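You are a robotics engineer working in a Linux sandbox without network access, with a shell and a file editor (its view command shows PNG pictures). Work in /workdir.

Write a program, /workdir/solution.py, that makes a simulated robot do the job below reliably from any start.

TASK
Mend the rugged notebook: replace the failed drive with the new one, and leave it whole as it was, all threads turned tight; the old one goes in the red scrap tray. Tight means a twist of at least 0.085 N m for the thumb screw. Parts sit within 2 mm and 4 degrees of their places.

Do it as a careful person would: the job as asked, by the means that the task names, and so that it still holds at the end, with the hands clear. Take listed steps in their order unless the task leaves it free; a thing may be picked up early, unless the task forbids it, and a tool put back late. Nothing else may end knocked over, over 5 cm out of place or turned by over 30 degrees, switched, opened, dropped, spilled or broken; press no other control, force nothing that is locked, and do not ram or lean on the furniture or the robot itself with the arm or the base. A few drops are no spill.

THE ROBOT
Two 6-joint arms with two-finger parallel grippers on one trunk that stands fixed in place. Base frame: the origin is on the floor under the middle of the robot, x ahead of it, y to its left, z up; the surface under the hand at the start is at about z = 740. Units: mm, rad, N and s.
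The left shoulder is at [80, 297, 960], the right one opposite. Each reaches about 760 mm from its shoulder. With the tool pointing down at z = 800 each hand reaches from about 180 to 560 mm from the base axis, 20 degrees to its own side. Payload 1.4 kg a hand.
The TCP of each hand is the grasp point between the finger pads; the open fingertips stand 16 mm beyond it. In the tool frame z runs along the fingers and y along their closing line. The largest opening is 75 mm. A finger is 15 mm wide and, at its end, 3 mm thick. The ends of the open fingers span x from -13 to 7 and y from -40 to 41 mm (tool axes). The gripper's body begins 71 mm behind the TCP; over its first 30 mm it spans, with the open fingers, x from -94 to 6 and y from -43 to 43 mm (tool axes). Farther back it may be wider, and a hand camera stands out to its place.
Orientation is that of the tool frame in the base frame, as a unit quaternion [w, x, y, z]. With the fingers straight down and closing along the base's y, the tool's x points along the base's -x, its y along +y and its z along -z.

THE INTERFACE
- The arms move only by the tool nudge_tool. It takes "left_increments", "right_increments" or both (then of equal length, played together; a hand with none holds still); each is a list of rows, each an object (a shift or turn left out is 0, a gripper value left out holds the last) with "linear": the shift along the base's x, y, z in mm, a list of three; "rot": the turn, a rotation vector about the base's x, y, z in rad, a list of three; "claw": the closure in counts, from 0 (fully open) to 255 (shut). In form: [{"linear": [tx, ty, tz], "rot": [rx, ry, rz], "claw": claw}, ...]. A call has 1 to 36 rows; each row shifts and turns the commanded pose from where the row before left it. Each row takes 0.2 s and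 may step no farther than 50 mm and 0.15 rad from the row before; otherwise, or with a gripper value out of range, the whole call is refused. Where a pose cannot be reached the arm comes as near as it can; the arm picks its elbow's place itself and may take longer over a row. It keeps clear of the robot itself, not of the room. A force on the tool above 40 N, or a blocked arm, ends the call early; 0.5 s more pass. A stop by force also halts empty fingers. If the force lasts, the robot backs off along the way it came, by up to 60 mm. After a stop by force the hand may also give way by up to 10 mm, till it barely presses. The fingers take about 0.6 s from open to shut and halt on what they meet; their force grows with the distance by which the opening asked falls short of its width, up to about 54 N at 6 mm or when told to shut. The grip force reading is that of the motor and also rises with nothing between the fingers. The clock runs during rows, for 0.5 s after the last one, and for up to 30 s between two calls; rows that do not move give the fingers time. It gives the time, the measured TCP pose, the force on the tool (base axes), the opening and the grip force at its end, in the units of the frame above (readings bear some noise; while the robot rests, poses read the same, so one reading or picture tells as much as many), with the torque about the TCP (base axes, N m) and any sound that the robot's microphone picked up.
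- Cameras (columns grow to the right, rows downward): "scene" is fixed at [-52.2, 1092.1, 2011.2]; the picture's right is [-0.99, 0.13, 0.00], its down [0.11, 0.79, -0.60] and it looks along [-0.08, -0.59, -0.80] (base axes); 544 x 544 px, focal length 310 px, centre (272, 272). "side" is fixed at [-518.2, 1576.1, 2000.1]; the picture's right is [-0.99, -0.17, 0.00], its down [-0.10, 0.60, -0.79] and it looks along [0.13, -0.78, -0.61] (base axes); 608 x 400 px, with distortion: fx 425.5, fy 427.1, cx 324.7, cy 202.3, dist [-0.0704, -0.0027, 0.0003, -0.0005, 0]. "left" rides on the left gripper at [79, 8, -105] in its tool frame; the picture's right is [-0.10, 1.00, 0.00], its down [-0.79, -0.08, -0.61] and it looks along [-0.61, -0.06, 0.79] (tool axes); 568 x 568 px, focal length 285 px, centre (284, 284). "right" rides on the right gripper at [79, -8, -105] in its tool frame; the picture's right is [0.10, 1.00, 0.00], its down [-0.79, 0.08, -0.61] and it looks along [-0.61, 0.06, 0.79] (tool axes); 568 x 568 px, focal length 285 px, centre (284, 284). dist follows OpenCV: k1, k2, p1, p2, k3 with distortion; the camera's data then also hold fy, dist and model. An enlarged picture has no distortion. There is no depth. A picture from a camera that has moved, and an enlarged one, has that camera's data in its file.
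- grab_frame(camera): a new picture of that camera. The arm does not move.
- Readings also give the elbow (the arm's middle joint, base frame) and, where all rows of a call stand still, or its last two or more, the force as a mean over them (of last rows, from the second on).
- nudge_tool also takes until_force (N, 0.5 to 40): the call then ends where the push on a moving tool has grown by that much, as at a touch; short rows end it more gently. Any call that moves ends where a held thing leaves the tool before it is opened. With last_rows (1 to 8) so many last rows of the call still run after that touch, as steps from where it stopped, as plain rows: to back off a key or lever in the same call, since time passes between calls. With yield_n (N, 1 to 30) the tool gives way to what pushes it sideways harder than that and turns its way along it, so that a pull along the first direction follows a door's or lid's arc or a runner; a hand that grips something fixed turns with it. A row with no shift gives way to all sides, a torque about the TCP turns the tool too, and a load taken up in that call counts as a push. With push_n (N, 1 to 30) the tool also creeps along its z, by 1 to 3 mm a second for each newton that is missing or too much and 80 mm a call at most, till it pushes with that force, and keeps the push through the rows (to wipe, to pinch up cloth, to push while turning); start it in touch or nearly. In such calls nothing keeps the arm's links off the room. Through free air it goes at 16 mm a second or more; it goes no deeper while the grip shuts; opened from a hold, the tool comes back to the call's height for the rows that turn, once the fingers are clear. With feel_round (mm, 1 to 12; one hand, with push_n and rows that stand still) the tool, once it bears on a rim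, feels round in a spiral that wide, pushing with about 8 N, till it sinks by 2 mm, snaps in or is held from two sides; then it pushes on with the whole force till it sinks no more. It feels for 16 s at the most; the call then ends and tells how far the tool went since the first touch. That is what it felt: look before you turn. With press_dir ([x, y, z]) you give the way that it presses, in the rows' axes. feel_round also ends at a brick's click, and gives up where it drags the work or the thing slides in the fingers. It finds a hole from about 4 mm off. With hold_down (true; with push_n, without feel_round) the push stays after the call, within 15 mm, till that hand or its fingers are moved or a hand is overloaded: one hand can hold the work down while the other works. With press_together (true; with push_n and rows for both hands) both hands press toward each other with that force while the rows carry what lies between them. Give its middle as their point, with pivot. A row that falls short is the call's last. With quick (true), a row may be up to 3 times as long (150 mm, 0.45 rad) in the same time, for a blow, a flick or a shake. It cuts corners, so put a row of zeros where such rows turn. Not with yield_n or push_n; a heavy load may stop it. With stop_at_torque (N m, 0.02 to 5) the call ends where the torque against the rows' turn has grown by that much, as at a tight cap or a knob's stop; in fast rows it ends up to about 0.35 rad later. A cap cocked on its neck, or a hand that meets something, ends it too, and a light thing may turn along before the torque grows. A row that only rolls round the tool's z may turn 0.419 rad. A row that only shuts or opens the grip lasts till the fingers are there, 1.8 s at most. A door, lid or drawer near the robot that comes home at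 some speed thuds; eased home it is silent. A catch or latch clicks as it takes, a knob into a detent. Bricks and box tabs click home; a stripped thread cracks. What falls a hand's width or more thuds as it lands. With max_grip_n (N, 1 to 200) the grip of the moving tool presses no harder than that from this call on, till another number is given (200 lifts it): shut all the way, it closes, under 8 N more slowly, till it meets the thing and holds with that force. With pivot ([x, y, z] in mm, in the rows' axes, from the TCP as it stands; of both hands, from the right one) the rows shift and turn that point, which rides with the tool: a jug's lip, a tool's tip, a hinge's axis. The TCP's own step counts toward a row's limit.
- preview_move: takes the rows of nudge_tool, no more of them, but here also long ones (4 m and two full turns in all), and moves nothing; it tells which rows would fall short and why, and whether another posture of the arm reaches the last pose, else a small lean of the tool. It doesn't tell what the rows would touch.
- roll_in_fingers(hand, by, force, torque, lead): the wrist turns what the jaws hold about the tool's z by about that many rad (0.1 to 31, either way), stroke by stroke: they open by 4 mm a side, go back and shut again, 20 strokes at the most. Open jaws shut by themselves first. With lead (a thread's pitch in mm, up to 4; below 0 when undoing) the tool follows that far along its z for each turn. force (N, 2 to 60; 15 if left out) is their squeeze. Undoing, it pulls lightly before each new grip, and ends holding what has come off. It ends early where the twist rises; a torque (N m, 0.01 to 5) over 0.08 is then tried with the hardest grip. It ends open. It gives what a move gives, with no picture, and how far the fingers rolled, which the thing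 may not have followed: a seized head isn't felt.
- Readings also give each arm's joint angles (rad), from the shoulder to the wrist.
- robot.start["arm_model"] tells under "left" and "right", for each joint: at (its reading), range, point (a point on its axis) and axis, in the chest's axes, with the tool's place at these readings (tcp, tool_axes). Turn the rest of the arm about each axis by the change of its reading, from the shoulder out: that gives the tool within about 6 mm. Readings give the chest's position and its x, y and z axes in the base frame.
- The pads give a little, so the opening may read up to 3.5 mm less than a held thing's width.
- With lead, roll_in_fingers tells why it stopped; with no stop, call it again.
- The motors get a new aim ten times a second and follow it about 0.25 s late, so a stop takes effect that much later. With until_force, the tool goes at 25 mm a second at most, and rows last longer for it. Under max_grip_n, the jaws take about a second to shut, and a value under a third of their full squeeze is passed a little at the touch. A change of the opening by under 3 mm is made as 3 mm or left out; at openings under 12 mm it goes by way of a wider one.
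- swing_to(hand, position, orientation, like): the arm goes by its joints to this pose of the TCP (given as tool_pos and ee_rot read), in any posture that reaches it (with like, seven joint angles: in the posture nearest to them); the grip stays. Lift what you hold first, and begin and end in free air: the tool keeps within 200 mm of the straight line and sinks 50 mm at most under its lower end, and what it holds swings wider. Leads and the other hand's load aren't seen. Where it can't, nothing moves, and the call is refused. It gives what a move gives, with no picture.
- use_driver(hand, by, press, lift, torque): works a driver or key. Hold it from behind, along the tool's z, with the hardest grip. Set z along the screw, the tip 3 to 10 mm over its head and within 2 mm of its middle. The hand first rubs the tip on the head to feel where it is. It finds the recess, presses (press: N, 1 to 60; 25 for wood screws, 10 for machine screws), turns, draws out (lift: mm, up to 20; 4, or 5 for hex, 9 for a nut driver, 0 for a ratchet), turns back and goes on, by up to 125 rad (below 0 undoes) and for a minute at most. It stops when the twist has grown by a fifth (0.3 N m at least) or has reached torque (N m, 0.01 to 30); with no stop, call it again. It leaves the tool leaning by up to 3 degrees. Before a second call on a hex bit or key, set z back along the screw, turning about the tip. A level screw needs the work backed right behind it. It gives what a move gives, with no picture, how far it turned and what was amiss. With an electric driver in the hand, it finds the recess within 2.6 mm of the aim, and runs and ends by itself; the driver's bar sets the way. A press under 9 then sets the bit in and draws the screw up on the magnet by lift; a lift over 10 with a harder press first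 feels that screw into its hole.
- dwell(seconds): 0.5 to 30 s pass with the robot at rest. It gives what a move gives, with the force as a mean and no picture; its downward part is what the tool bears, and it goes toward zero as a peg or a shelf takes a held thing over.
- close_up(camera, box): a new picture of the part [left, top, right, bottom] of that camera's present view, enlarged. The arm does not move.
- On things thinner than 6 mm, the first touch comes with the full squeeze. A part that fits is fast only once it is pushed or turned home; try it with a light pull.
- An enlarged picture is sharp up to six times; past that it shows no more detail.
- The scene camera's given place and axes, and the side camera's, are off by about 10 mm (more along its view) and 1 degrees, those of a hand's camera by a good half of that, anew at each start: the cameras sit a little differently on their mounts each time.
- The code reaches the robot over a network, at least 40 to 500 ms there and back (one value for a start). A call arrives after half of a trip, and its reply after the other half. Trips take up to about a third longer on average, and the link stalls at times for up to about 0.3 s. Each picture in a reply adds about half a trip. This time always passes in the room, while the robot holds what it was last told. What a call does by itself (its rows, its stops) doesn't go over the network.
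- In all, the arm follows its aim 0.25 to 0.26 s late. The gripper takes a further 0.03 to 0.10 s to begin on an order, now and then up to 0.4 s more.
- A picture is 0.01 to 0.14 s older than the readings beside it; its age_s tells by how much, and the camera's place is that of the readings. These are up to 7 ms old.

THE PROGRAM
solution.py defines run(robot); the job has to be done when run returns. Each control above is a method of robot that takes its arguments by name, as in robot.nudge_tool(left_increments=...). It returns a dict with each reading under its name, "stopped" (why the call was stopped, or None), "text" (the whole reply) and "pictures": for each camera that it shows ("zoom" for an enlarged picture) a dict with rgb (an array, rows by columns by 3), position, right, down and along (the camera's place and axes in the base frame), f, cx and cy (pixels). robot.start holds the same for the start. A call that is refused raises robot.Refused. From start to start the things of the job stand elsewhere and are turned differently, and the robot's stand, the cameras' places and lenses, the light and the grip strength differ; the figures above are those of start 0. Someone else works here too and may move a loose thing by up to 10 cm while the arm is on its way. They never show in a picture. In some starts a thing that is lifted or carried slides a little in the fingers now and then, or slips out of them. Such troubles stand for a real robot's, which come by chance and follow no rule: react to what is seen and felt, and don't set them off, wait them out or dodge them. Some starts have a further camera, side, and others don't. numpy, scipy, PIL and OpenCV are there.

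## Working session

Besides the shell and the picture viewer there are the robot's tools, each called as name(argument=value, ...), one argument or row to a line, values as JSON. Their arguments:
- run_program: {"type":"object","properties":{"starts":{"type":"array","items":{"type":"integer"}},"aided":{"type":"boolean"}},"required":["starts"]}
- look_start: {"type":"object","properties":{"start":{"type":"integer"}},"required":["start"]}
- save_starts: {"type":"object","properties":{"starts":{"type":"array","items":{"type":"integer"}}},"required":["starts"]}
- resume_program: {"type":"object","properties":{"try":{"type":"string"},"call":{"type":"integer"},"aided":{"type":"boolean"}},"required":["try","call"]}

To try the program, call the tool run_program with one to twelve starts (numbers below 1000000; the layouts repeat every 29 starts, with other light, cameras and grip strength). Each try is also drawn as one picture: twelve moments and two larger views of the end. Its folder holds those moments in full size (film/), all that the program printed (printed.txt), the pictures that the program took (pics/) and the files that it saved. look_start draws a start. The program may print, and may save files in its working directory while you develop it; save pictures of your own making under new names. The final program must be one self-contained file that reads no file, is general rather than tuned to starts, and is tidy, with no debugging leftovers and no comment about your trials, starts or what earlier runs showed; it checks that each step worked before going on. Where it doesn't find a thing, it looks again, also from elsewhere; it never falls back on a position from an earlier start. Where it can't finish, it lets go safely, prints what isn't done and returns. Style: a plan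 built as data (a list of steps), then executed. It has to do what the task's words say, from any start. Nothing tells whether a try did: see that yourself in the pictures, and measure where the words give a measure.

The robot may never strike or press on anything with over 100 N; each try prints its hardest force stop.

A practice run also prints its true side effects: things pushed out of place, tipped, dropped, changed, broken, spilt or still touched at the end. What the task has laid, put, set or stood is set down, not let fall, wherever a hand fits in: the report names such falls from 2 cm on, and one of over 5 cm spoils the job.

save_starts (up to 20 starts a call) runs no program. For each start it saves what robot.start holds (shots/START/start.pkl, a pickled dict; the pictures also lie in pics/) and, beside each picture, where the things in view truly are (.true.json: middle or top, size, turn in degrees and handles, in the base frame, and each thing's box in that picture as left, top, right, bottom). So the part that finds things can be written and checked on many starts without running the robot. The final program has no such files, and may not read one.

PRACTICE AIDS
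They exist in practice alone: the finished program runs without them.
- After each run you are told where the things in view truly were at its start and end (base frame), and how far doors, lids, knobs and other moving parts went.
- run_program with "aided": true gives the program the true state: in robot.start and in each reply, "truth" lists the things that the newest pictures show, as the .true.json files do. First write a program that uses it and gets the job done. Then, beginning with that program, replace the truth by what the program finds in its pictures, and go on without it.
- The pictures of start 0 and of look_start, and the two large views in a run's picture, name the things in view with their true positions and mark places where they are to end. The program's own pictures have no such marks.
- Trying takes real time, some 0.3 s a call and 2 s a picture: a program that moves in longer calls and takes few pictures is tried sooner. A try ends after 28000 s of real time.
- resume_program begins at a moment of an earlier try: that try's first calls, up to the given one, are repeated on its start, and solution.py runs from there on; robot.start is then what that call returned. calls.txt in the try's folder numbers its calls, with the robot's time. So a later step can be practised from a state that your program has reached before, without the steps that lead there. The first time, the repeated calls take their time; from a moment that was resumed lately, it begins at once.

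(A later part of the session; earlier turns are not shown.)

View /workdir/runs/063_start3016/film.png

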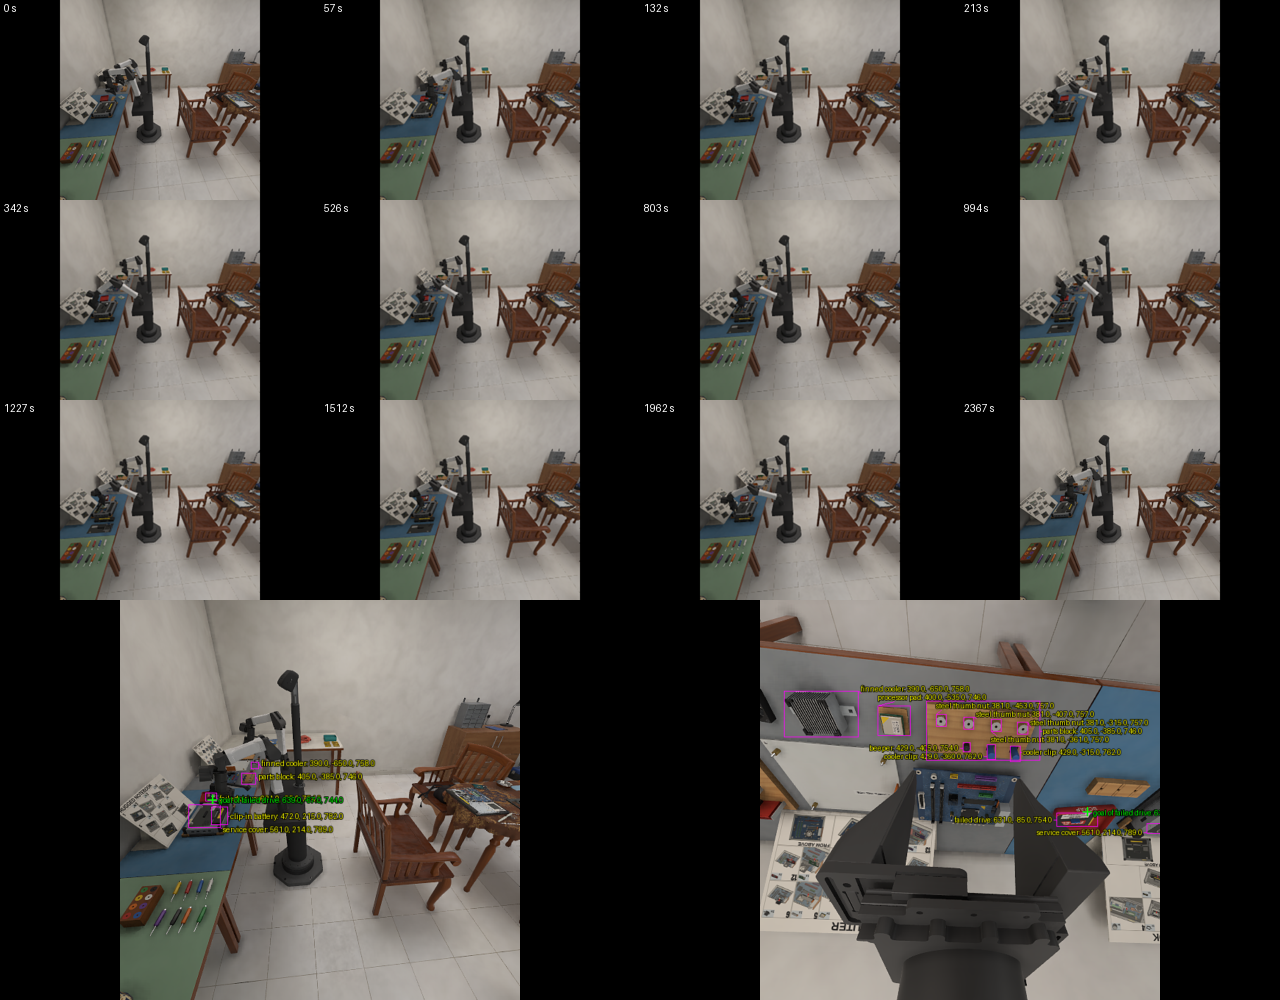

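```bash
cd /workdir && sed -n '/^PLAN/,$p' solution.py; ls runs/063_start3016/pics | grep png | sort -n | tail -30 | tr '\n' ' '; ls *.py | tr '\n' ' '; ls -t /tmp/*.png /tmp/*.py 2>/dev/null | head
```

```text
PLAN, at the end, lists the steps. The arms' readings are some millimetres and degrees off, so every step is guided
by the hand cameras: models of the things are fitted to each picture, and one filter keeps track both of where the
things lie and of how far the readings are off. A step that fails its checks is tried anew after a fresh look.
"""
import re
from functools import cached_property
from itertools import islice, product, takewhile
from typing import NamedTuple

import cv2
import numpy as np
from numpy.linalg import inv, norm
from scipy import fft
from scipy.linalg import block_diag
from scipy.ndimage import map_coordinates
from scipy.optimize import least_squares
from scipy.spatial.transform import Rotation


# ---------------------------------------------------------------- poses (4 x 4 matrices; mm and rad)

def pose(position=(0, 0, 0), turn=(0, 0, 0)):
    T = np.eye(4)
    T[:3, :3] = cv2.Rodrigues(np.array(turn, float))[0]
    T[:3, 3] = position
    return T


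def placed(x, y, z, yaw=0.0):
    return pose((x, y, z), (0, 0, yaw))


def yaw_of(T):
    return np.arctan2(T[1, 0] - T[0, 1], T[0, 0] + T[1, 1])


def apply(T, points):
    return np.asarray(points, float) @ T[:3, :3].T + T[:3, 3]


def gap(A, B):
    """The shift and the turn, in the base's axes, that lead from pose B to pose A."""
    return np.r_[A[:3, 3] - B[:3, 3], Rotation.from_matrix(A[:3, :3] @ B[:3, :3].T).as_rotvec()]


def moved(T, step):
    """Pose T shifted, and turned about its own origin, in the base's axes."""
    step = np.r_[step, np.zeros(6 - len(step))]
    return pose(T[:3, 3] + step[:3], step[3:]) @ pose(-T[:3, 3]) @ T


def raised(T, height):
    return moved(T, (0, 0, height))


def stepped(T, step):
    """Pose T shifted and turned in its own axes."""
    return T @ pose(step[:3], step[3:])


def pointing(position, yaw, tilt):
    """A tool pose: fingers down, then tilted about their closing line away from the camera, then turned by yaw."""
    return placed(*position, yaw) @ pose(turn=(0, np.pi - tilt, 0))


def eased(count):
    """Shares of a way, one for each row, that begin and end gently."""
    t = np.arange(1, count + 1) / count
    return t * t * (3 - 2 * t)


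def grid(cells, height=0):
    """A level square of points that have these values for x and for y."""
    return np.dstack([*np.meshgrid(cells, cells), np.full((len(cells),) * 2, height)])


def carried(T):
    """The step, in its own axes, of a frame that rides at pose T on another, for each step of that other."""
    back = T[:3, :3].T
    return np.block([[back, -back @ np.cross(np.eye(3), T[:3, 3])], [0 * back, back]])


# ---------------------------------------------------------------- the things, as boxes

BENCH = 740.0
MAT, ALLOY, DARK, BLACK = (70, 107, 140), (125, 130, 138), (58, 60, 60), (40, 42, 43)
WHITE, CREAM, YELLOW, WOOD, RED = (200, 200, 198), (212, 202, 158), (215, 185, 45), (150, 120, 88), (165, 45, 42)
STEEL, BEIGE, BRASS, COPPER = (200, 190, 172), (150, 138, 125), (180, 145, 75), (185, 105, 62)
BOARD, GREEN, BLUE = (56, 78, 105), (52, 108, 64), (58, 108, 180)
SOFT, SHARP, BLUNT, ROUND = range(4)     # which edges of a box show: none, all, the level ones, those of a cylinder
SIDES = (1, -1)
HOLES = {"left screw": -40, "right screw": 0, "inner screw": 40}      # where along the block each screw waits


def box(x, y, z, colour, edges=SHARP):
    """A number for x or y stands for plus and minus it; one for z for a flat label."""
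    x, y = (span if np.ndim(span) else (-span, span) for span in (x, y))
    return [*sorted(x), *sorted(y), *(z if np.ndim(z) else (z, z + 0.002)), *colour, edges]


def disc(x, y, radius, z, colour):
    return box((x - radius, x + radius), (y - radius, y + radius), z, colour, ROUND)


def frame(inner, outer, *rest):
    """Four walls between two rectangles, each given by its half sides."""
    return [wall for s in SIDES for wall in (box(outer[0], (s * inner[1], s * outer[1]), *rest),
                                             box((s * inner[0], s * outer[0]), inner[1], *rest))]


def corners(inner, outer, begin, z, colour):
    """Four angles between two rectangles."""
    return [wall for a, b in product(SIDES, SIDES) for wall in (
        box((a * begin[0], a * outer[0]), (b * inner[1], b * outer[1]), z, colour),
        box((a * inner[0], a * outer[0]), (b * begin[1], b * inner[1]), z, colour))]


def shifted(boxes, offset):
    return np.array(boxes, float) + np.r_[np.repeat(offset, 2), np.zeros(4)]


def drive(lid, label):
    return [box(34.6, (-49.9, 46), (0, 7.4), DARK, SOFT), box(34.6, (-49.9, 46), (7.4, 9.4), lid, BLUNT),
            box(34.6, (46, 50), (0, 9.4), YELLOW, BLUNT), box(2.5, 11, (9.4, 20.5), BLUE),
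            box((8, 26.2), (-37, 32.9), 9.6, label), box((-28.5, -5.3), (-37, 32.9), 9.6, WHITE)]


SHAPES = {name: np.array(boxes, float) for name, boxes in {
    "bench": [box(2000, 2000, (-20, -1.5), MAT, SOFT)],
    "notebook": [
        *shifted(frame((62.5, 119.5), (66, 130), (44.3, 46), ALLOY, BLUNT), (26, 0, 0)),
        *(box(107, (s * 130, s * 145), (7.5, 46), ALLOY) for s in SIDES),
        *(box(x, 130, (7.5, 46), ALLOY, BLUNT) for x in ((92, 107), (-45.1, -39.7), (-107, -100))),
        *(box((-100, -45.1), (s * 106.7, s * 130), (6, 46), ALLOY, BLUNT) for s in SIDES),
        box((-100, -45.1), 106.7, (6, 27.3), DARK, SOFT), box((90.7, 103.8), (37, 83.5), 46, CREAM),
        *(box((a * 90.5, a * 109.5), (b * 128.5, b * 147.5), (6, 56), BLACK, SOFT) for a, b in product(SIDES, SIDES)),
        *(box((x - 8, x + 8), (s * 145, s * 145.3), (26.2, 34), BLACK) for x in (-40, -10, 25, 55) for s in SIDES),
        box((107, 330), (-170, 250), (0, 7), ALLOY, SOFT), box(121, 159, (0, 6), BLACK, SOFT),
        *(box((a * 80, a * 121), (b * 118, b * 160), (6, 14), WOOD, SOFT) for a, b in product(SIDES, SIDES)),
        *shifted(frame((57.5, 114.1), (66, 130), (6, 44.3), BLACK, SOFT), (26, 0, 0)),
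        box((-32, 84), (-4.5, 115), (6, 21), BOARD, SOFT), box((-32, 84), (-115, -4.5), (6, 21), ALLOY, SOFT),
        box((47.3, 79.6), (7.2, 76), (24, 25.8), GREEN, SOFT), box((57.7, 68.8), (16.3, 69.9), 25.8, WHITE),
        box((14.3, 36.1), (35.9, 62), (21, 25.6), COPPER), box((23, 31), (38, 110), (24, 28), COPPER, SOFT),
        box((-28.1, 18.2), (64.8, 111), (21, 31.3), ALLOY), disc(-5, 87.9, 20.8, 31.3, DARK),
        *(disc(76, s * 88, 5.9, (6, 43), BRASS) for s in SIDES), disc(26, 8, 5.9, (6, 31), BRASS),
        *shifted([*corners((36.6, 50.9), (38.4, 53.6), (21, 37.5), (6, 27.3), BLACK),
                  box(21, (50.9, 53.6), (6, 26.1), YELLOW)], (26, -60, 0))],
    "cover": [
        box(61.2, 118, (0, 3.6), DARK), box((-37.4, -15.1), (-99.8, -43.8), 3.6, WHITE),
        box(5.8, 31.6, (3.6, 12.1), BLACK),
        *(box((-49.5, -13.5), (y, y + 2), 3.6, (32, 33, 34)) for y in np.arange(62, 94, 4.5)),
        *(disc(50, s * 88, 9, 3.6, BEIGE) for s in SIDES), *(disc(50, s * 88, 3.2, 3.61, BLACK) for s in SIDES)],
    "battery": [
        box(26, 104.8, (1, 26.2), DARK, BLUNT), box(23.9, 102.6, (26.2, 28.4), DARK, BLUNT),
        box(7.1, 60, 28.4, YELLOW),
        *(box((26, 46), (s * 36.1, s * 53.9), (18.3, 22), DARK) for s in SIDES)],
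    "caddy": [
        *(box((s * 26.8, s * 38.5), (-49.1, 49.1), (11, 12.2), ALLOY) for s in SIDES),
        *(box(26.8, y, (11, 12.2), ALLOY) for y in ((-49.1, -29.8), (37.9, 49.1))),
        *(box((s * 36.5, s * 38.5), 37.5, (0, 11), ALLOY, SOFT) for s in SIDES),
        *(box((s * 29, s * 36.9), 45.9, 12.2, DARK) for s in SIDES),
        box(8.1, (49.1, 77), (11, 12.2), ALLOY), box(10.9, (-41.9, -36.9), (12.2, 20.6), BLUE)],
    "old drive": drive(DARK, RED),
    "new drive": drive((160, 165, 172), GREEN),
    "tray": [*frame((52.7, 72.3), (54.8, 74.3), (1.4, 23.4), RED, BLUNT), box(52, 72, (0, 4), RED, SOFT)],
    "block": [box(20, 60, (0, 16), WOOD), *(box(2.5, (y - 2.5, y + 2.5), 16, DARK, SOFT) for y in HOLES.values())],
    **{name: [disc(0, 0, 6.9, (0, 8.1), STEEL), disc(0, 0, 2, (-8, 0), STEEL)] for name in HOLES},
}.items()}
SEATS = {"cover": placed(26, 0, 43), "battery": placed(-72.1, 0, 28), "caddy": placed(26, -60, 21),
         "old drive": placed(26, -60, 21), "new drive": placed(26, -60, 21), "inner screw": placed(26, 8, 21 + 12.2),
         "left screw": placed(76, 88, 43 + 3.6), "right screw": placed(76, -88, 43 + 3.6)}


def gripper(opening):
    """The corners of the convex pieces of the gripper, in the tool's frame."""
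    tip = [(x, y, z) for x, wide, z in ((7, 3.5, 17), (-7, 3.5, 17), (7, 8, -15), (-34, 8, -15)) for y in (0, wide)]
    root = tip[4:] + [(7, 0, -70), (-80, 0, -70), (7, 38, -66), (7, 38, -72)]
    fingers = [(np.array(piece) + [0, opening / 2, 0]) * [1, side, 1] for piece in (tip, root) for side in SIDES]
    return fingers + [np.array(list(product((7, -94), (55, -55), (-65, -130))), float)]


# ---------------------------------------------------------------- an arm with soft joints, and where its tool truly is

JOINTS = [0, 1, 3, 4, 5, 6]
STIFFNESS = np.array([80e3, 80e3, 80e3, 10e3, 10e3, 10e3])      # N mm a rad
FRICTION = np.array([5.5, 13, 11, 7, 5, 7]) * 1e-3              # rad by which a joint trails its aim
TREMOR = np.repeat([0.7, 0.0025], 3)                            # by how much the tool lands elsewhere each time
BACKLASH = np.array([2.9, 0.4, 0.4, 0.4, 1.0, 1.0]) * 1e-3      # rad by which a link trails its motor
COARSE = np.array([True, True, True, False, False, False])      # joints that can't make fine steps
# The error of the readings: of each joint, of the tool's mount, and a field that varies smoothly with the posture.
WAVES = np.random.default_rng(1).normal(size=(16, 6)) / [1.5, 0.5, 0.6, 1, 2, 3]
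ERROR_SPREAD = np.r_[np.full(6, 0.02), 3, 3, 3, 0.03, 0.03, 0.05, 5, 5, 5, 0.03, 0.03, 0.02,
                     np.tile(np.repeat([0.75, 0.0018], 3), 32)]
ERROR_DRIFT = np.r_[0.0015, np.full(5, 0.0005), np.repeat([0.25, 0.0012], 3), np.zeros(len(ERROR_SPREAD) - 12)]
OPEN = 75.0
STRETCHED = 0.58            # with less than this at the elbow, the arm is too near to straight to be steered well
TRUNK = 186.0, 862.0        # the hand has to stay so far ahead, or else so high, to be clear of the robot's body
HULL = np.array([*product((6, -94), (43, -43), (-71, -101)), *product((66, 92), (20, -20), (-92, -118))])
FINGERS = np.array([(x, y, z) for x, z in ((6, 0), (-55, -35), (-68, -47), (-81, -59)) for y in (48, -48)])


class Trouble(Exception):
    """A step can't be done."""


def require(fact, complaint):
    if not fact:
        raise Trouble(complaint)


class Hand:
    """One arm. Its poses are the true ones, which an error model, fed by the pictures, gets from the readings."""

    def __init__(self, robot, name):
        start, model = robot.start, robot.start["arm_model"][name]
        chest = np.array(start["chest position"])
        self.robot, self.name, self.side = robot, name, 1 if name == "left" else -1
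        self.zero, self.limits = np.array(model["at"])[JOINTS], np.array(model["range"])[JOINTS]
        self.limits = np.clip(self.limits + [0.03, -0.03], [[-9], [-9], [0.48], [-9], [-9], [-9]], 9)
        self.points, axes = np.array(model["point"])[JOINTS] + chest, np.array(model["axis"])[JOINTS]
        self.axes = axes / norm(axes, axis=1, keepdims=True)
        self.home = pose(model["tcp"] + chest, Rotation.from_matrix(np.array(model["tool_axes"]).T).as_rotvec())
        self.error, self.wander = 0 * ERROR_SPREAD, ERROR_SPREAD ** 2
        self.friction, self.weight = FRICTION, 0.0
        self.lag_doubt = np.diag(np.r_[8 * TREMOR, 0.3 * FRICTION, 0] ** 2)     # of aim, friction and weight
        self.play, self.other, self.heard = np.zeros(6), None, ""
        self.motors = np.array(start[name + "_joint angles"])[JOINTS]
        self.read(start)
        self.aim = self.read_pose
        self.mount = inv(self.read_pose) @ camera_pose(start["pictures"][name])

    # -- kinematics

    def nominal(self, q):
        """The tool's pose at these joint angles by the arm's model, and how it changes with them."""
        T, axes, points = np.eye(4), np.empty((6, 3)), np.empty((6, 3))
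        for k, angle in enumerate(q - self.zero):
            axes[k], points[k] = T[:3, :3] @ self.axes[k], apply(T, self.points[k])
            joint = pose(turn=self.axes[k] * angle)
            joint[:3, 3] = self.points[k] - joint[:3, :3] @ self.points[k]
            T = T @ joint
        T = T @ self.home
        return T, np.r_[np.cross(axes, T[:3, 3] - points).T, axes.T]

    def true(self, q):
        T, J = self.nominal(q + self.error[:6])
        return stepped(moved(T, waves(q) @ self.error[12:].reshape(-1, 6)), self.error[6:12]), J

    @property
    def links(self):
        return self.motors + self.play

    @property
    def pose(self):
        return self.true(self.links)[0]

    def bearing(self, T):
        return np.arctan2(*(T[1::-1, 3] - self.points[0, 1::-1]))

    def solve(self, T, q=None):
        """The joint angles that come nearest to pose T, and by how much (mm) they miss it."""
        if q is None:
            bearing = self.bearing(T)
            roll = (np.arctan2(-T[0, 1], T[1, 1]) - bearing + np.pi) % (2 * np.pi) - np.pi
            q = np.array([-bearing, 0.6, 1.5, 0.6, np.pi / 2, roll])
        weights = np.array([1, 1, 1, 200, 200, 200])
        for _ in range(40):
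            now, J = self.true(q)
            miss, J = gap(T, now) * weights, J * weights[:, None]
            free = np.ones(6, bool)
            for _ in range(2):
                step = np.linalg.solve((J * free).T @ (J * free) + 25 * np.eye(6), (J * free).T @ miss)
                free &= np.clip(q + step, *self.limits.T) != q
            before, q = q, np.clip(q + step * min(1, 0.3 / (np.abs(step).max() + 1e-12)), *self.limits.T)
            if np.abs(q - before).max() < 3e-5:
                break
        return q, norm(miss)

    def sway(self):
        """How the tool's pose, in its own axes, follows the error."""
        T, J = self.true(self.links)
        back = np.kron(np.eye(2), T[:3, :3].T)
        return np.hstack([back @ J, np.eye(6), np.kron(waves(self.links), back)])

    # -- moving

    def read(self, reply):
        w, x, y, z = reply[self.name + "_ee_rot"]
        self.read_pose = pose(reply[self.name + "_tool_pos"], Rotation.from_quat([x, y, z, w]).as_rotvec())
        q = np.array(reply[self.name + "_joint angles"])[JOINTS]
        T, J = self.nominal(q)
        q = q + J[:3].T @ np.linalg.solve(J[:3] @ J[:3].T + 1e4 * np.eye(3), gap(self.read_pose, T)[:3])
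        travel = q - self.motors
        self.motors, self.play = q, np.clip(self.play - travel, -BACKLASH, BACKLASH)
        self.wander = self.wander + ERROR_DRIFT ** 2 * min(0.05 + 2 * np.abs(travel).max(), 1)
        spread = FRICTION ** 2 * min(np.abs(travel[:3]).max(), 1)
        drift = np.diag((0.3 + 0.5 * np.abs(travel).max()) * TREMOR) ** 2 + 0.03 * J * spread @ J.T
        self.lag_doubt[:12, :12] += block_diag(drift, np.diag(0.005 * spread))
< truncated lines 299-1312 >
...[2] + 2, point)
        hand.press(self.holding(screw, end), 3, 15)
        return self.depth(screw, end)

    def plant(self, screw, seat):
        """Sticks a held screw into a hole. A touch beside that first tells how far it stands out of the fingers."""
        hand, entry = screw.hand, SINK[seat.base.name]
        self.fly(hand, self.holding(screw, seat, entry + 25))
        self.see(hand, seat.base)
        height = self.probe(screw, Site(seat.base, moved(seat.at, (0, -7, entry))), 0)
        require(abs(height) < 6, f"the {screw.name} doesn't stand upright in the fingers")
        screw.at = inv(hand.pose) @ raised(screw.pose, -height)
        require(any(self.probe(screw, site, entry) < entry / 2 for site in self.around(screw, seat, entry, SKID)),
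                f"the {screw.name} doesn't go into its hole")
        self.check_lean(screw, seat)

    def check_lean(self, screw, seat):
        """Fingers that have come down beside the hole tell that the screw has tipped in them; it is drawn out again."""
        hand, lean = screw.hand, (inv(screw.pose) @ seat.pose)[0, 3] / 11
        if 0.3 < abs(lean) < 0.8:
            screw.at = screw.at @ pose((0, 0, 4), (0, -lean, 0)) @ pose((0, 0, -4))
            hand.drive(hand.line(moved(hand.pose, 20 * screw.pose[:3, 2]), 20), 0, still=2)
            screw.goal = max((Site(seat.base, seat.at @ placed(0, 0, 0, yaw)) for yaw in np.arange(-2.4, 2.5, 0.3)),
                             key=lambda site: self.ease(Grip(hand, inv(screw.at), HEAD, False, 0), site))
            raise Trouble(f"the {screw.name} has tipped in the fingers")

    def insert(self, part, seat):
        """Sets a held part into its seat; one that clips in is pressed, harder and harder, till it is heard to snap."""
        hand = part.hand

        def unlatched(_=None):
            return part.name in CLIPPED and "snap" not in hand.heard

        if "snap" not in hand.heard:
            (self.plant if part.name in HOLES else self.lower)(part, seat)
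        for force in takewhile(unlatched, (16, 24, 31)):
            hand.press(self.holding(part, seat), force)
            hand.press(self.holding(part, seat), 0, start=force)
        self.release(part, seat)
        require(not unlatched(), f"the {part.name} hasn't snapped home")
        self.loosen(seat.base, 0.5)
        self.see(hand, part)
        beside, over = self.offset(part, seat)
        require(beside < (2 if seat.base is self.notebook else 3.5) and over < 2, f"the {part.name} doesn't sit right")

    def carry(self, part, sites):
        """Takes a thing to the first of these sites that suits; goes on with one that is on its way already."""
        if part.hand is None:
            route = self.route(part, sites)
            require(route, f"I find no way for the {part.name}")
            part.goal, grip = route
            clipped = part.name in CLIPPED and norm(gap(part.at, self.notebook.at @ SEATS[part.name])[:3]) < 10
            self.grasp(part, grip.hand, grip.at, grip.width)
            (self.pull if clipped else self.lift)(part)
        (self.insert if part.goal.base.name in SINK else self.put)(part, part.goal)

    def deliver(self, part, sites):
        """Takes a thing to one of these sites; where that can't be done in one go, by way of a stop on the bench."""
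        if part.goal.base is self.bench if part.hand else not self.route(part, sites):
            self.carry(part, [] if part.hand else self.stop(part, sites))
        self.carry(part, sites)

    # -- screws

    def stroke(self, hand, seat):
        """The tilt, and the yaws from and to, with which the hand turns a screw farthest in one stroke."""
        bearing, best = hand.bearing(seat) - yaw_of(seat), (0,)
        for tilt in (0.25, 0.35, 0.45, 0.55, 0.65, 0.72):
            ends = []
            for way in SIDES:
                yaws = bearing + way * np.arange(0, 1.55, 0.1)
                ends += list(takewhile(lambda yaw: hand.ease(seat @ pinching((0, 0, 20), yaw, tilt)) > 0.12, yaws))[-1:]
            if ends:
                best = max(best, (ends[0] - ends[1] - 1.5 * tilt, tilt, ends[1], ends[0]))
        require(best[0] > 0, "a screw is out of reach")
        return best[1:]

    def work(self, screw, way):
        """Turns a thumb screw, stroke by stroke: out till it is free (way 1), or in till it is tight (way -1)."""
        hand = self.left
        self.retire(self.right)
        tilt, *ends = self.stroke(hand, self.notebook.at @ SEATS[screw.name])
        begin, end = ends[::way]

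        def grip(yaw, height):
            return self.notebook.at @ SEATS[screw.name] @ pinching((0, 0, 1 + height), yaw, tilt)

        def arc(first, last, height, pace, hop=0):
            shares = np.linspace(0, 1, int(abs(last - first) / pace) + 2)[1:]
            heights = height + hop * np.abs(np.sin(np.pi * shares)) ** 0.5
            return hand.track(map(grip, first + (last - first) * shares, heights))

        def inspect(first, *others):
            """How high the screw stands; one that doesn't show upright in its hole counts as not yet turned."""
            halfway = self.sockets(self.notebook, raised(SEATS[screw.name], THREAD / 2))[0]
            self.seat(screw, halfway, (0.7, 0.7, 3, 0.05, 0.05, 0.01))
            hand.travel(grip(first, 24), opening=50)
            for last, yaw in zip((first, *others), others):
                self.see(hand, self.notebook)
                hand.drive(arc(last, yaw, 24, 0.28), still=3, quick=True)
            if self.look(hand, screw):
                return 0 if way > 0 else THREAD
            return (inv(self.notebook.at @ SEATS[screw.name]) @ screw.at)[2, 3]

        def turn(height, squeeze, share=1.0):
            quick, last = bool(0.3 < height < THREAD - 1.2), begin + share * (end - begin)
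            hand.arrive(grip(begin, height), 2.8)
            hand.drive(arc(begin, last, height, 0.28 if quick else 0.14), pushes=2.5, opening=0, still=1,
                       max_grip_n=squeeze, quick=quick)
            width, twist = hand.opening, hand.torque[2]
            require(abs(width - HEAD) < 2, f"the fingers have missed the {screw.name}")
            hand.drive(arc(last, begin, height, 0.28, 3), opening=26, still=1, quick=True)
            return twist

        self.fly(hand, grip(end, 24))
        height = np.clip(inspect(end, (begin + end) / 2, begin) * (1 if way > 0 else 1.4), 0, THREAD)
        strokes = int(((THREAD - height if way > 0 else height) / PITCH + 0.3) * 2 * np.pi / abs(end - begin)) + 1
        hand.settle(grip(begin, 20), 1.2)
        hand.drive(hand.line(grip(begin, height), 30), opening=42, still=1)
        if way > 0:
            turn(height, FIRM, 0.6)
        for _ in range(strokes):
            height = np.clip(height + (end - begin) / 2 / np.pi * PITCH, 0, THREAD)
            turn(height, LIGHT)
        if way < 0:
            hard = (share for share in (0.6, 0.7, 0.8) * 4 if turn(0, FIRM, share) > TIGHT)
            require(next(hard, None) and next(hard, None), f"the {screw.name} doesn't get tight")
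        hand.drive(hand.line(grip(begin, 24), 50), still=1)
        height = inspect(begin, end)
        require(height > THREAD / 2 if way > 0 else height < 1.5, f"the {screw.name} hasn't run its whole way")

    # -- the steps of the plan

    def undo(self, name):
        self.work(self.parts[name], 1)

    def tighten(self, name):
        screw = self.parts[name]
        if screw.base is not self.notebook:
            self.deliver(screw, self.sockets(self.notebook, raised(SEATS[name], LOOSE)))
        self.work(screw, -1)

    def stow(self, name):
        self.carry(self.parts[name], self.sockets(self.parts["block"], placed(0, HOLES[name], 16)))

    def remove(self, name, neighbour=None):
        """Lays a part beside the notebook; a neighbour that leaves it no room there is first laid anew."""
        part = self.parts[name]
        sites = [] if self.held(self.left) else self.sites(self.left, LEFT_AREA, part, (QUARTER, 0))
        if neighbour and not part.hand and not self.route(part, sites):
            self.remove(neighbour)
            return self.remove(name)
        self.carry(part, sites)

    def stack(self, name, other):
        spots = [placed(0, y, 3.6, yaw) for yaw in (-QUARTER, 0, QUARTER, np.pi) for y in (75, -75)]
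        self.carry(self.parts[name], [Site(self.parts[other], T) for T in spots])

    def seek(self, name, place):
        self.find(self.parts[name], self.right, apply(self.notebook.at, (*place, 0)))

    def install(self, name):
        self.deliver(self.parts[name], [Site(self.notebook, SEATS[name])])

    def scrap(self, name):
        """Lays a thing in the tray: flat in its middle or, for want of reach, toward a corner, its near edge first."""
        part, tray = self.parts[name], self.parts["tray"]
        spots = [placed(0, 0, 4, side) @ pose((x - 34, y, 0), (0, -tip, 0)) @ placed(34, 0, 0, yaw)
                 for x, y, tip in ((0, 0, 0), *((7 * tip - 11, -15, tip) for tip in (0, 0.2, 0.4, 0.48, 0.56)))
                 for side, yaw in product((0, np.pi), repeat=2)]
        if part.base is not tray:
            self.deliver(part, [Site(tray, T) for T in spots])

    def confirm(self, name):
        """Looks whether a scrapped thing is still where it was laid."""
        self.hover(self.right, self.parts[name].pose[:3, 3])
        self.see(self.right, self.parts[name])
        self.scrap(name)

    def finish(self):
        """Sets back what a hand still holds, and takes both hands clear."""
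        for hand in sorted(self.hands, key=lambda hand: hand.pose[2, 3]):
            part = self.held(hand)
            if part:
                self.fly(hand, self.holding(part, part.origin, 25))
                hand.press(self.holding(part, part.origin), 2)
                self.release(part, part.origin)
            elif hand.pose[2, 3] < SAFE:
                self.withdraw(hand)
            self.retire(hand)

    # -- mishaps

    def recover(self, trouble):
        """Frees the hands, and looks for what has slipped out of them or isn't where it was."""
        for hand in self.hands:
            hand.drive([], still=2)
            part = self.held(hand)
            if part and hand.opening < 2:
                self.drop(part)
            elif part and norm(gap(hand.pose, self.holding(part, part.origin))[:3]) < 6:
                self.release(part, part.origin)
            elif not part and hand.pose[2, 3] < SAFE:
                self.withdraw(hand)
        if isinstance(trouble, Unseen):
            part, hand = trouble.part, trouble.hand
            if part.hand:
                self.loosen(part, 6)
            elif part.base is not self.bench:
                self.find(part.base, hand, part.base.at[:3, 3], 150)
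            if part.base is self.bench or part.base and part.name not in HOLES and self.look(hand, part):
                self.find(part, hand, part.at[:3, 3], 150, {BENCH, round(part.at[2, 3] / 3 - BENCH / 3) * 3 + BENCH})

    def drop(self, part):
        """Looks for a thing that has slipped out of the fingers, below where that happened."""
        hand, fell, origin = part.hand, part.pose, part.origin.pose
        if part.name in HOLES:
            self.seat(part, min(part.origin, part.goal, key=lambda site: norm(gap(site.pose, fell)[:3])))
            return self.withdraw(hand)
        self.suppose(part, placed(*fell[:2, 3], BENCH, yaw_of(fell)), hand, True)
        self.withdraw(hand)
        middle = (fell[:3, 3] + origin[:3, 3]) / 2
        self.find(part, hand, middle, norm(fell[:3, 3] - middle) + 80, LANDINGS, [raised(origin, 3)])

    def attempt(self, action, *arguments):
        """Does a step of the plan, anew after each mishap; tells whether it is done."""
        trouble = None
        for _ in range(ATTEMPTS):
            try:
                if trouble:
                    self.recover(trouble)
                action(self, *arguments)
                return True
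            except (Trouble, self.robot.Refused, ValueError, IndexError) as mishap:
                print(mishap)
                trouble = mishap
        return False


PLAN = [
    ("find the notebook", Job.survey),
    ("find the screw block", Job.seek, "block", (-25, -265)),
    ("take out the battery", Job.remove, "battery"),
    ("undo the cover's left screw", Job.undo, "left screw"),
    ("put the left screw in the block", Job.stow, "left screw"),
    ("undo the cover's right screw", Job.undo, "right screw"),
    ("put the right screw in the block", Job.stow, "right screw"),
    ("take off the cover", Job.remove, "cover", "battery"),
    ("undo the caddy's screw", Job.undo, "inner screw"),
    ("put the caddy's screw in the block", Job.stow, "inner screw"),
    ("take off the caddy and lay it on the cover", Job.stack, "caddy", "cover"),
    ("find the new drive", Job.seek, "new drive", (-140, -280)),
    ("find the scrap tray", Job.seek, "tray", (60, -300)),
    ("put the failed drive in the tray", Job.scrap, "old drive"),
    ("fit the new drive", Job.install, "new drive"),
    ("fit the caddy", Job.install, "caddy"),
    ("fit the caddy's screw and tighten it", Job.tighten, "inner screw"),
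    ("fit the cover", Job.install, "cover"),
    ("fit the cover's left screw and tighten it", Job.tighten, "left screw"),
    ("fit the cover's right screw and tighten it", Job.tighten, "right screw"),
    ("fit the battery", Job.install, "battery"),
    ("see that the failed drive is still in the tray", Job.confirm, "old drive"),
]


def run(robot):
    job, steps = Job(robot), list(PLAN)
    while steps and job.attempt(*steps[0][1:]):
        steps.pop(0)
    if not job.attempt(Job.finish):
        steps.append(("let go and take the hands clear",))
    print("Not done: " + "; ".join(step[0] for step in steps) if steps else "The notebook is mended.")
872_left.png 874_left.png 876_left.png 936_left.png 938_left.png 940_left.png 942_left.png 946_left.png 948_left.png 955_left.png 957_left.png 961_left.png 963_left.png 972_left.png 976_left.png 982_left.png 985_left.png 987_left.png 989_left.png 1053_left.png 1055_left.png 1057_left.png 1059_left.png 1065_left.png 1068_left.png 1070_left.png 1074_left.png 1076_left.png 1083_left.png 1086_right.png an.py an2.py ba.py bat.py blk.py blk2.py build.py c38.py cov.py crop.py d42.py dev.py devhead.py dips.py e.py e_full.py ehead.py ends.py ends2.py erep.py estat.py exp_head.py final.py fp.py fr.py free.py gs.py gs2.py gs3.py jq.py jump.py jump2.py jump3.py jump4.py kfit.py kfit2.py kfit3.py kin.py kseq.py lagrep.py lagview.py lay.py low.py m1.py meas.py mont.py offl.py orth.py pf.py pl2.py pl3.py pl4.py plantest.py plants.py plot.py r77.py rl.py rl2.py scr.py setrep.py setrep2.py sh2.py shares.py shortrep.py show.py solution.py sr2.py sr3.py srows.py sub.py summ.py t1.py tile.py tl.py tpl.py zoom.py /tmp/a.png
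/tmp/ed.py
/tmp/ed2.py
/tmp/vision0.py
/tmp/p.py
/tmp/z.py
/tmp/b.py
/tmp/l.py
/tmp/a1.png
/tmp/c.py
```

```bash
cd /workdir && cat ends.py; echo -----; cat ends2.py; grep -n -E '"|#' /dev/null; for s in 063_start3014 063_start3019 063_start3020; do awk '{ $1="";$2="";$3=""; print }' runs/$s/calls.txt | sort | uniq -c; done
```

```text
import glob,sys,os
from PIL import Image,ImageDraw
ds=sorted(glob.glob(f'runs/{sys.argv[1]}_*')); k=int(sys.argv[2]); W,H=400,260
out=Image.new('RGB',(W*4,H*((len(ds)+3)//4)))
for i,d in enumerate(ds):
    f=sorted(glob.glob(d+'/pics/*.png'),key=lambda f:int(os.path.basename(f).split('_')[0]))[k]
    im=Image.open(f).convert('RGB').rotate(180).crop((0,200,568,568)).resize((W,H),Image.LANCZOS); ImageDraw.Draw(im).text((4,H-14),d[-4:],fill='yellow')
    out.paste(im,(i%4*W,i//4*H))
out.save('/tmp/a.png')
-----
import glob,sys,os,json,numpy as np
from PIL import Image,ImageDraw
NB={(535,215):(0,4,17),(435,165):(1,5,6,7,8,10,14,18,22,23,26,27),(485,115):(2,9,12,16,19,20,21,24,25,28),(485,165):(3,),(485,215):(11,15),(385,215):(13,)}
ds=sorted(glob.glob(f'runs/{sys.argv[1]}_*')); W,H=330,220
out=Image.new('RGB',(W*4,H*((len(ds)+3)//4)))
for i,d in enumerate(ds):
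    s=int(d.split('start')[1]); nb=next(k for k,v in NB.items() if s%29 in v); P=np.array([nb[0]+76,nb[1]+88,790])
    fs=sorted(glob.glob(d+'/pics/*_left.png'),key=lambda f:int(os.path.basename(f).split('_')[0]))
    for back,f in enumerate(fs[::-1]):
        c=json.load(open(f[:-4]+'.json')); v=P-c['position']; z=v@c['along']; u=c['cx']+c['f']*(v@c['right'])/z; w=c['cy']+c['f']*(v@c['down'])/z
        if z>0 and 45<u<525 and 45<w<285: break
    im=Image.open(f).convert('RGB').crop((int(u-90),int(w-60),int(u+90),int(w+60))).rotate(180).resize((W,H),Image.LANCZOS); ImageDraw.Draw(im).text((4,H-14),f'{s} -{back}',fill='yellow')
    out.paste(im,(i%4*W,i//4*H))
out.save('/tmp/a.png')
      4    close_up
    173    grab_frame
    687    nudge_tool
      4    close_up
    185    grab_frame
    744    nudge_tool
      4    close_up
    204    grab_frame
    787    nudge_tool
```

```bash
cd /workdir && python ends.py 063 -1 && cp /tmp/a.png /tmp/e1.png && python ends.py 063 -2 && cp /tmp/a.png /tmp/e2.png && python ends2.py 063 && cp /tmp/a.png /tmp/e3.png && echo ok
```

```text
ok
```

View /tmp/e1.png

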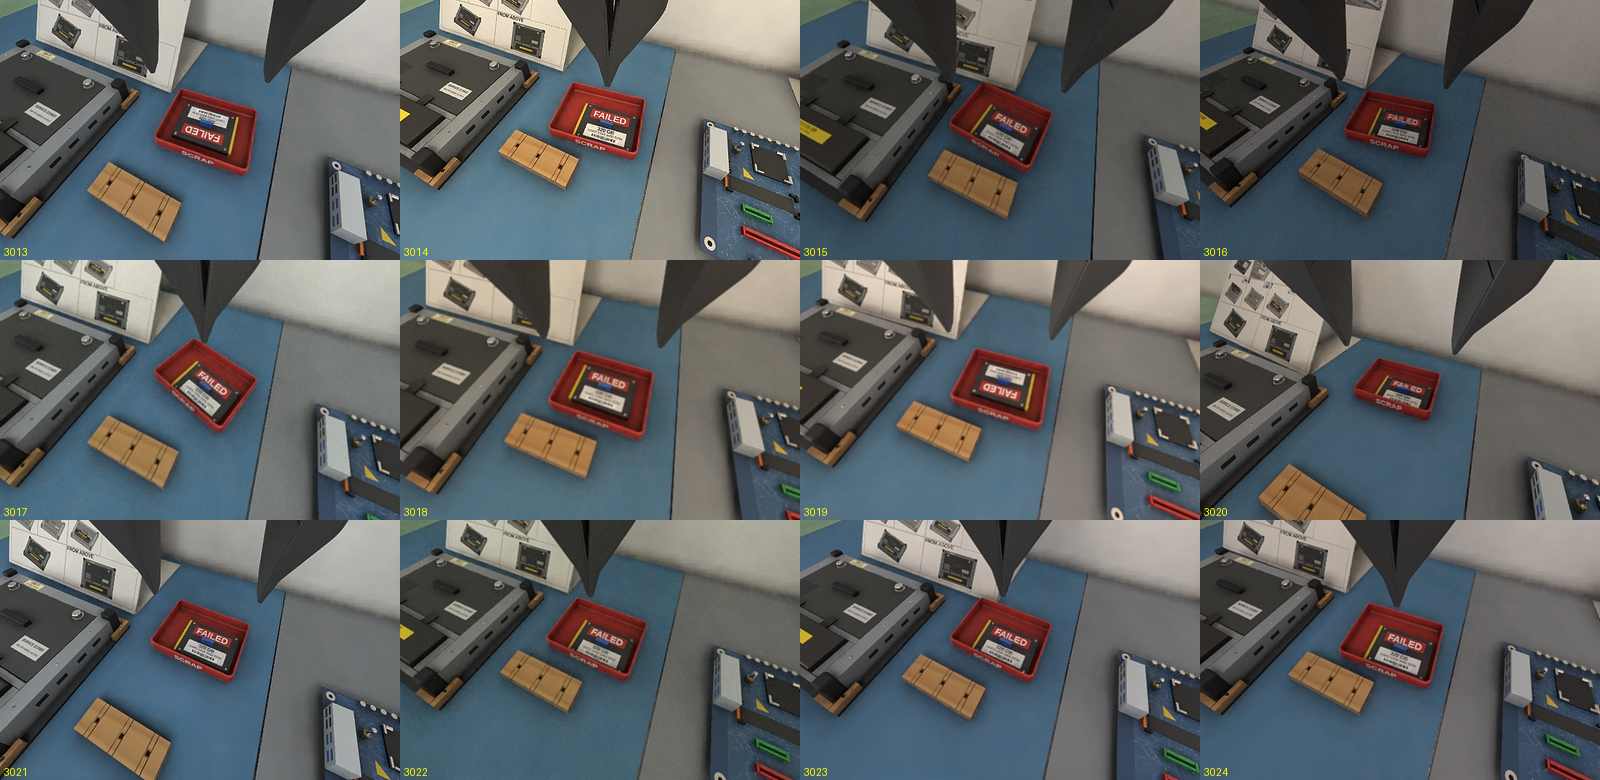

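View /tmp/e3.png

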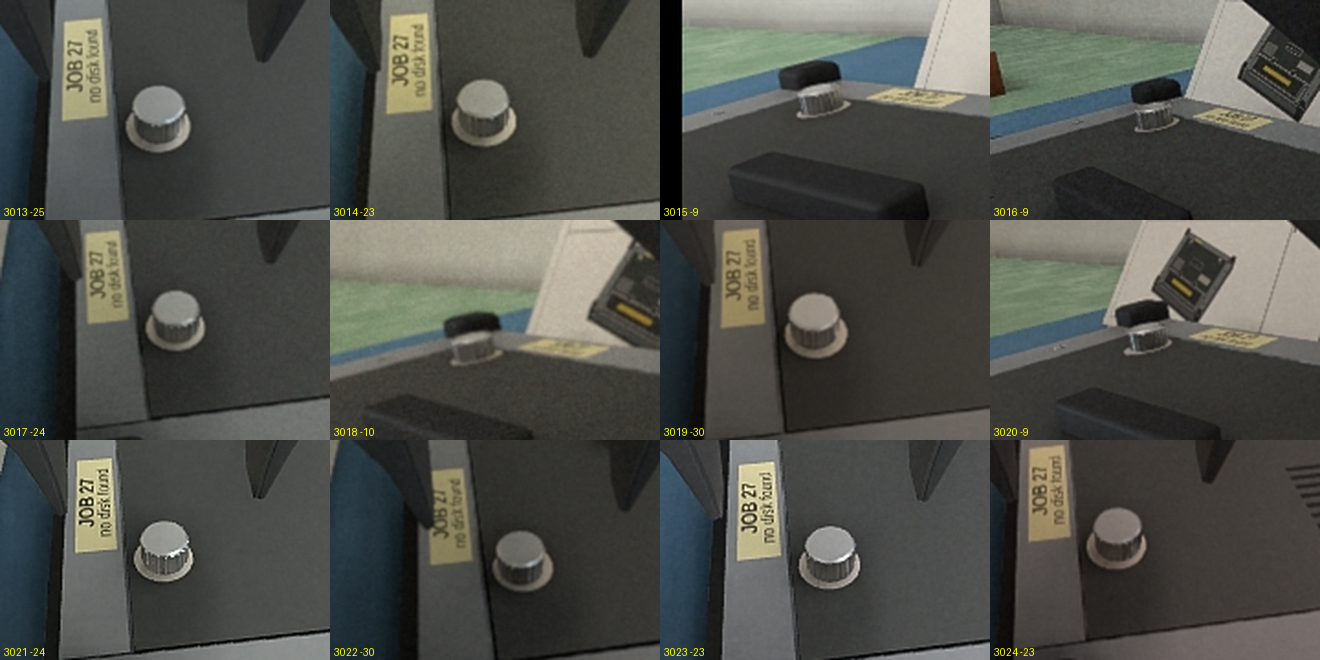

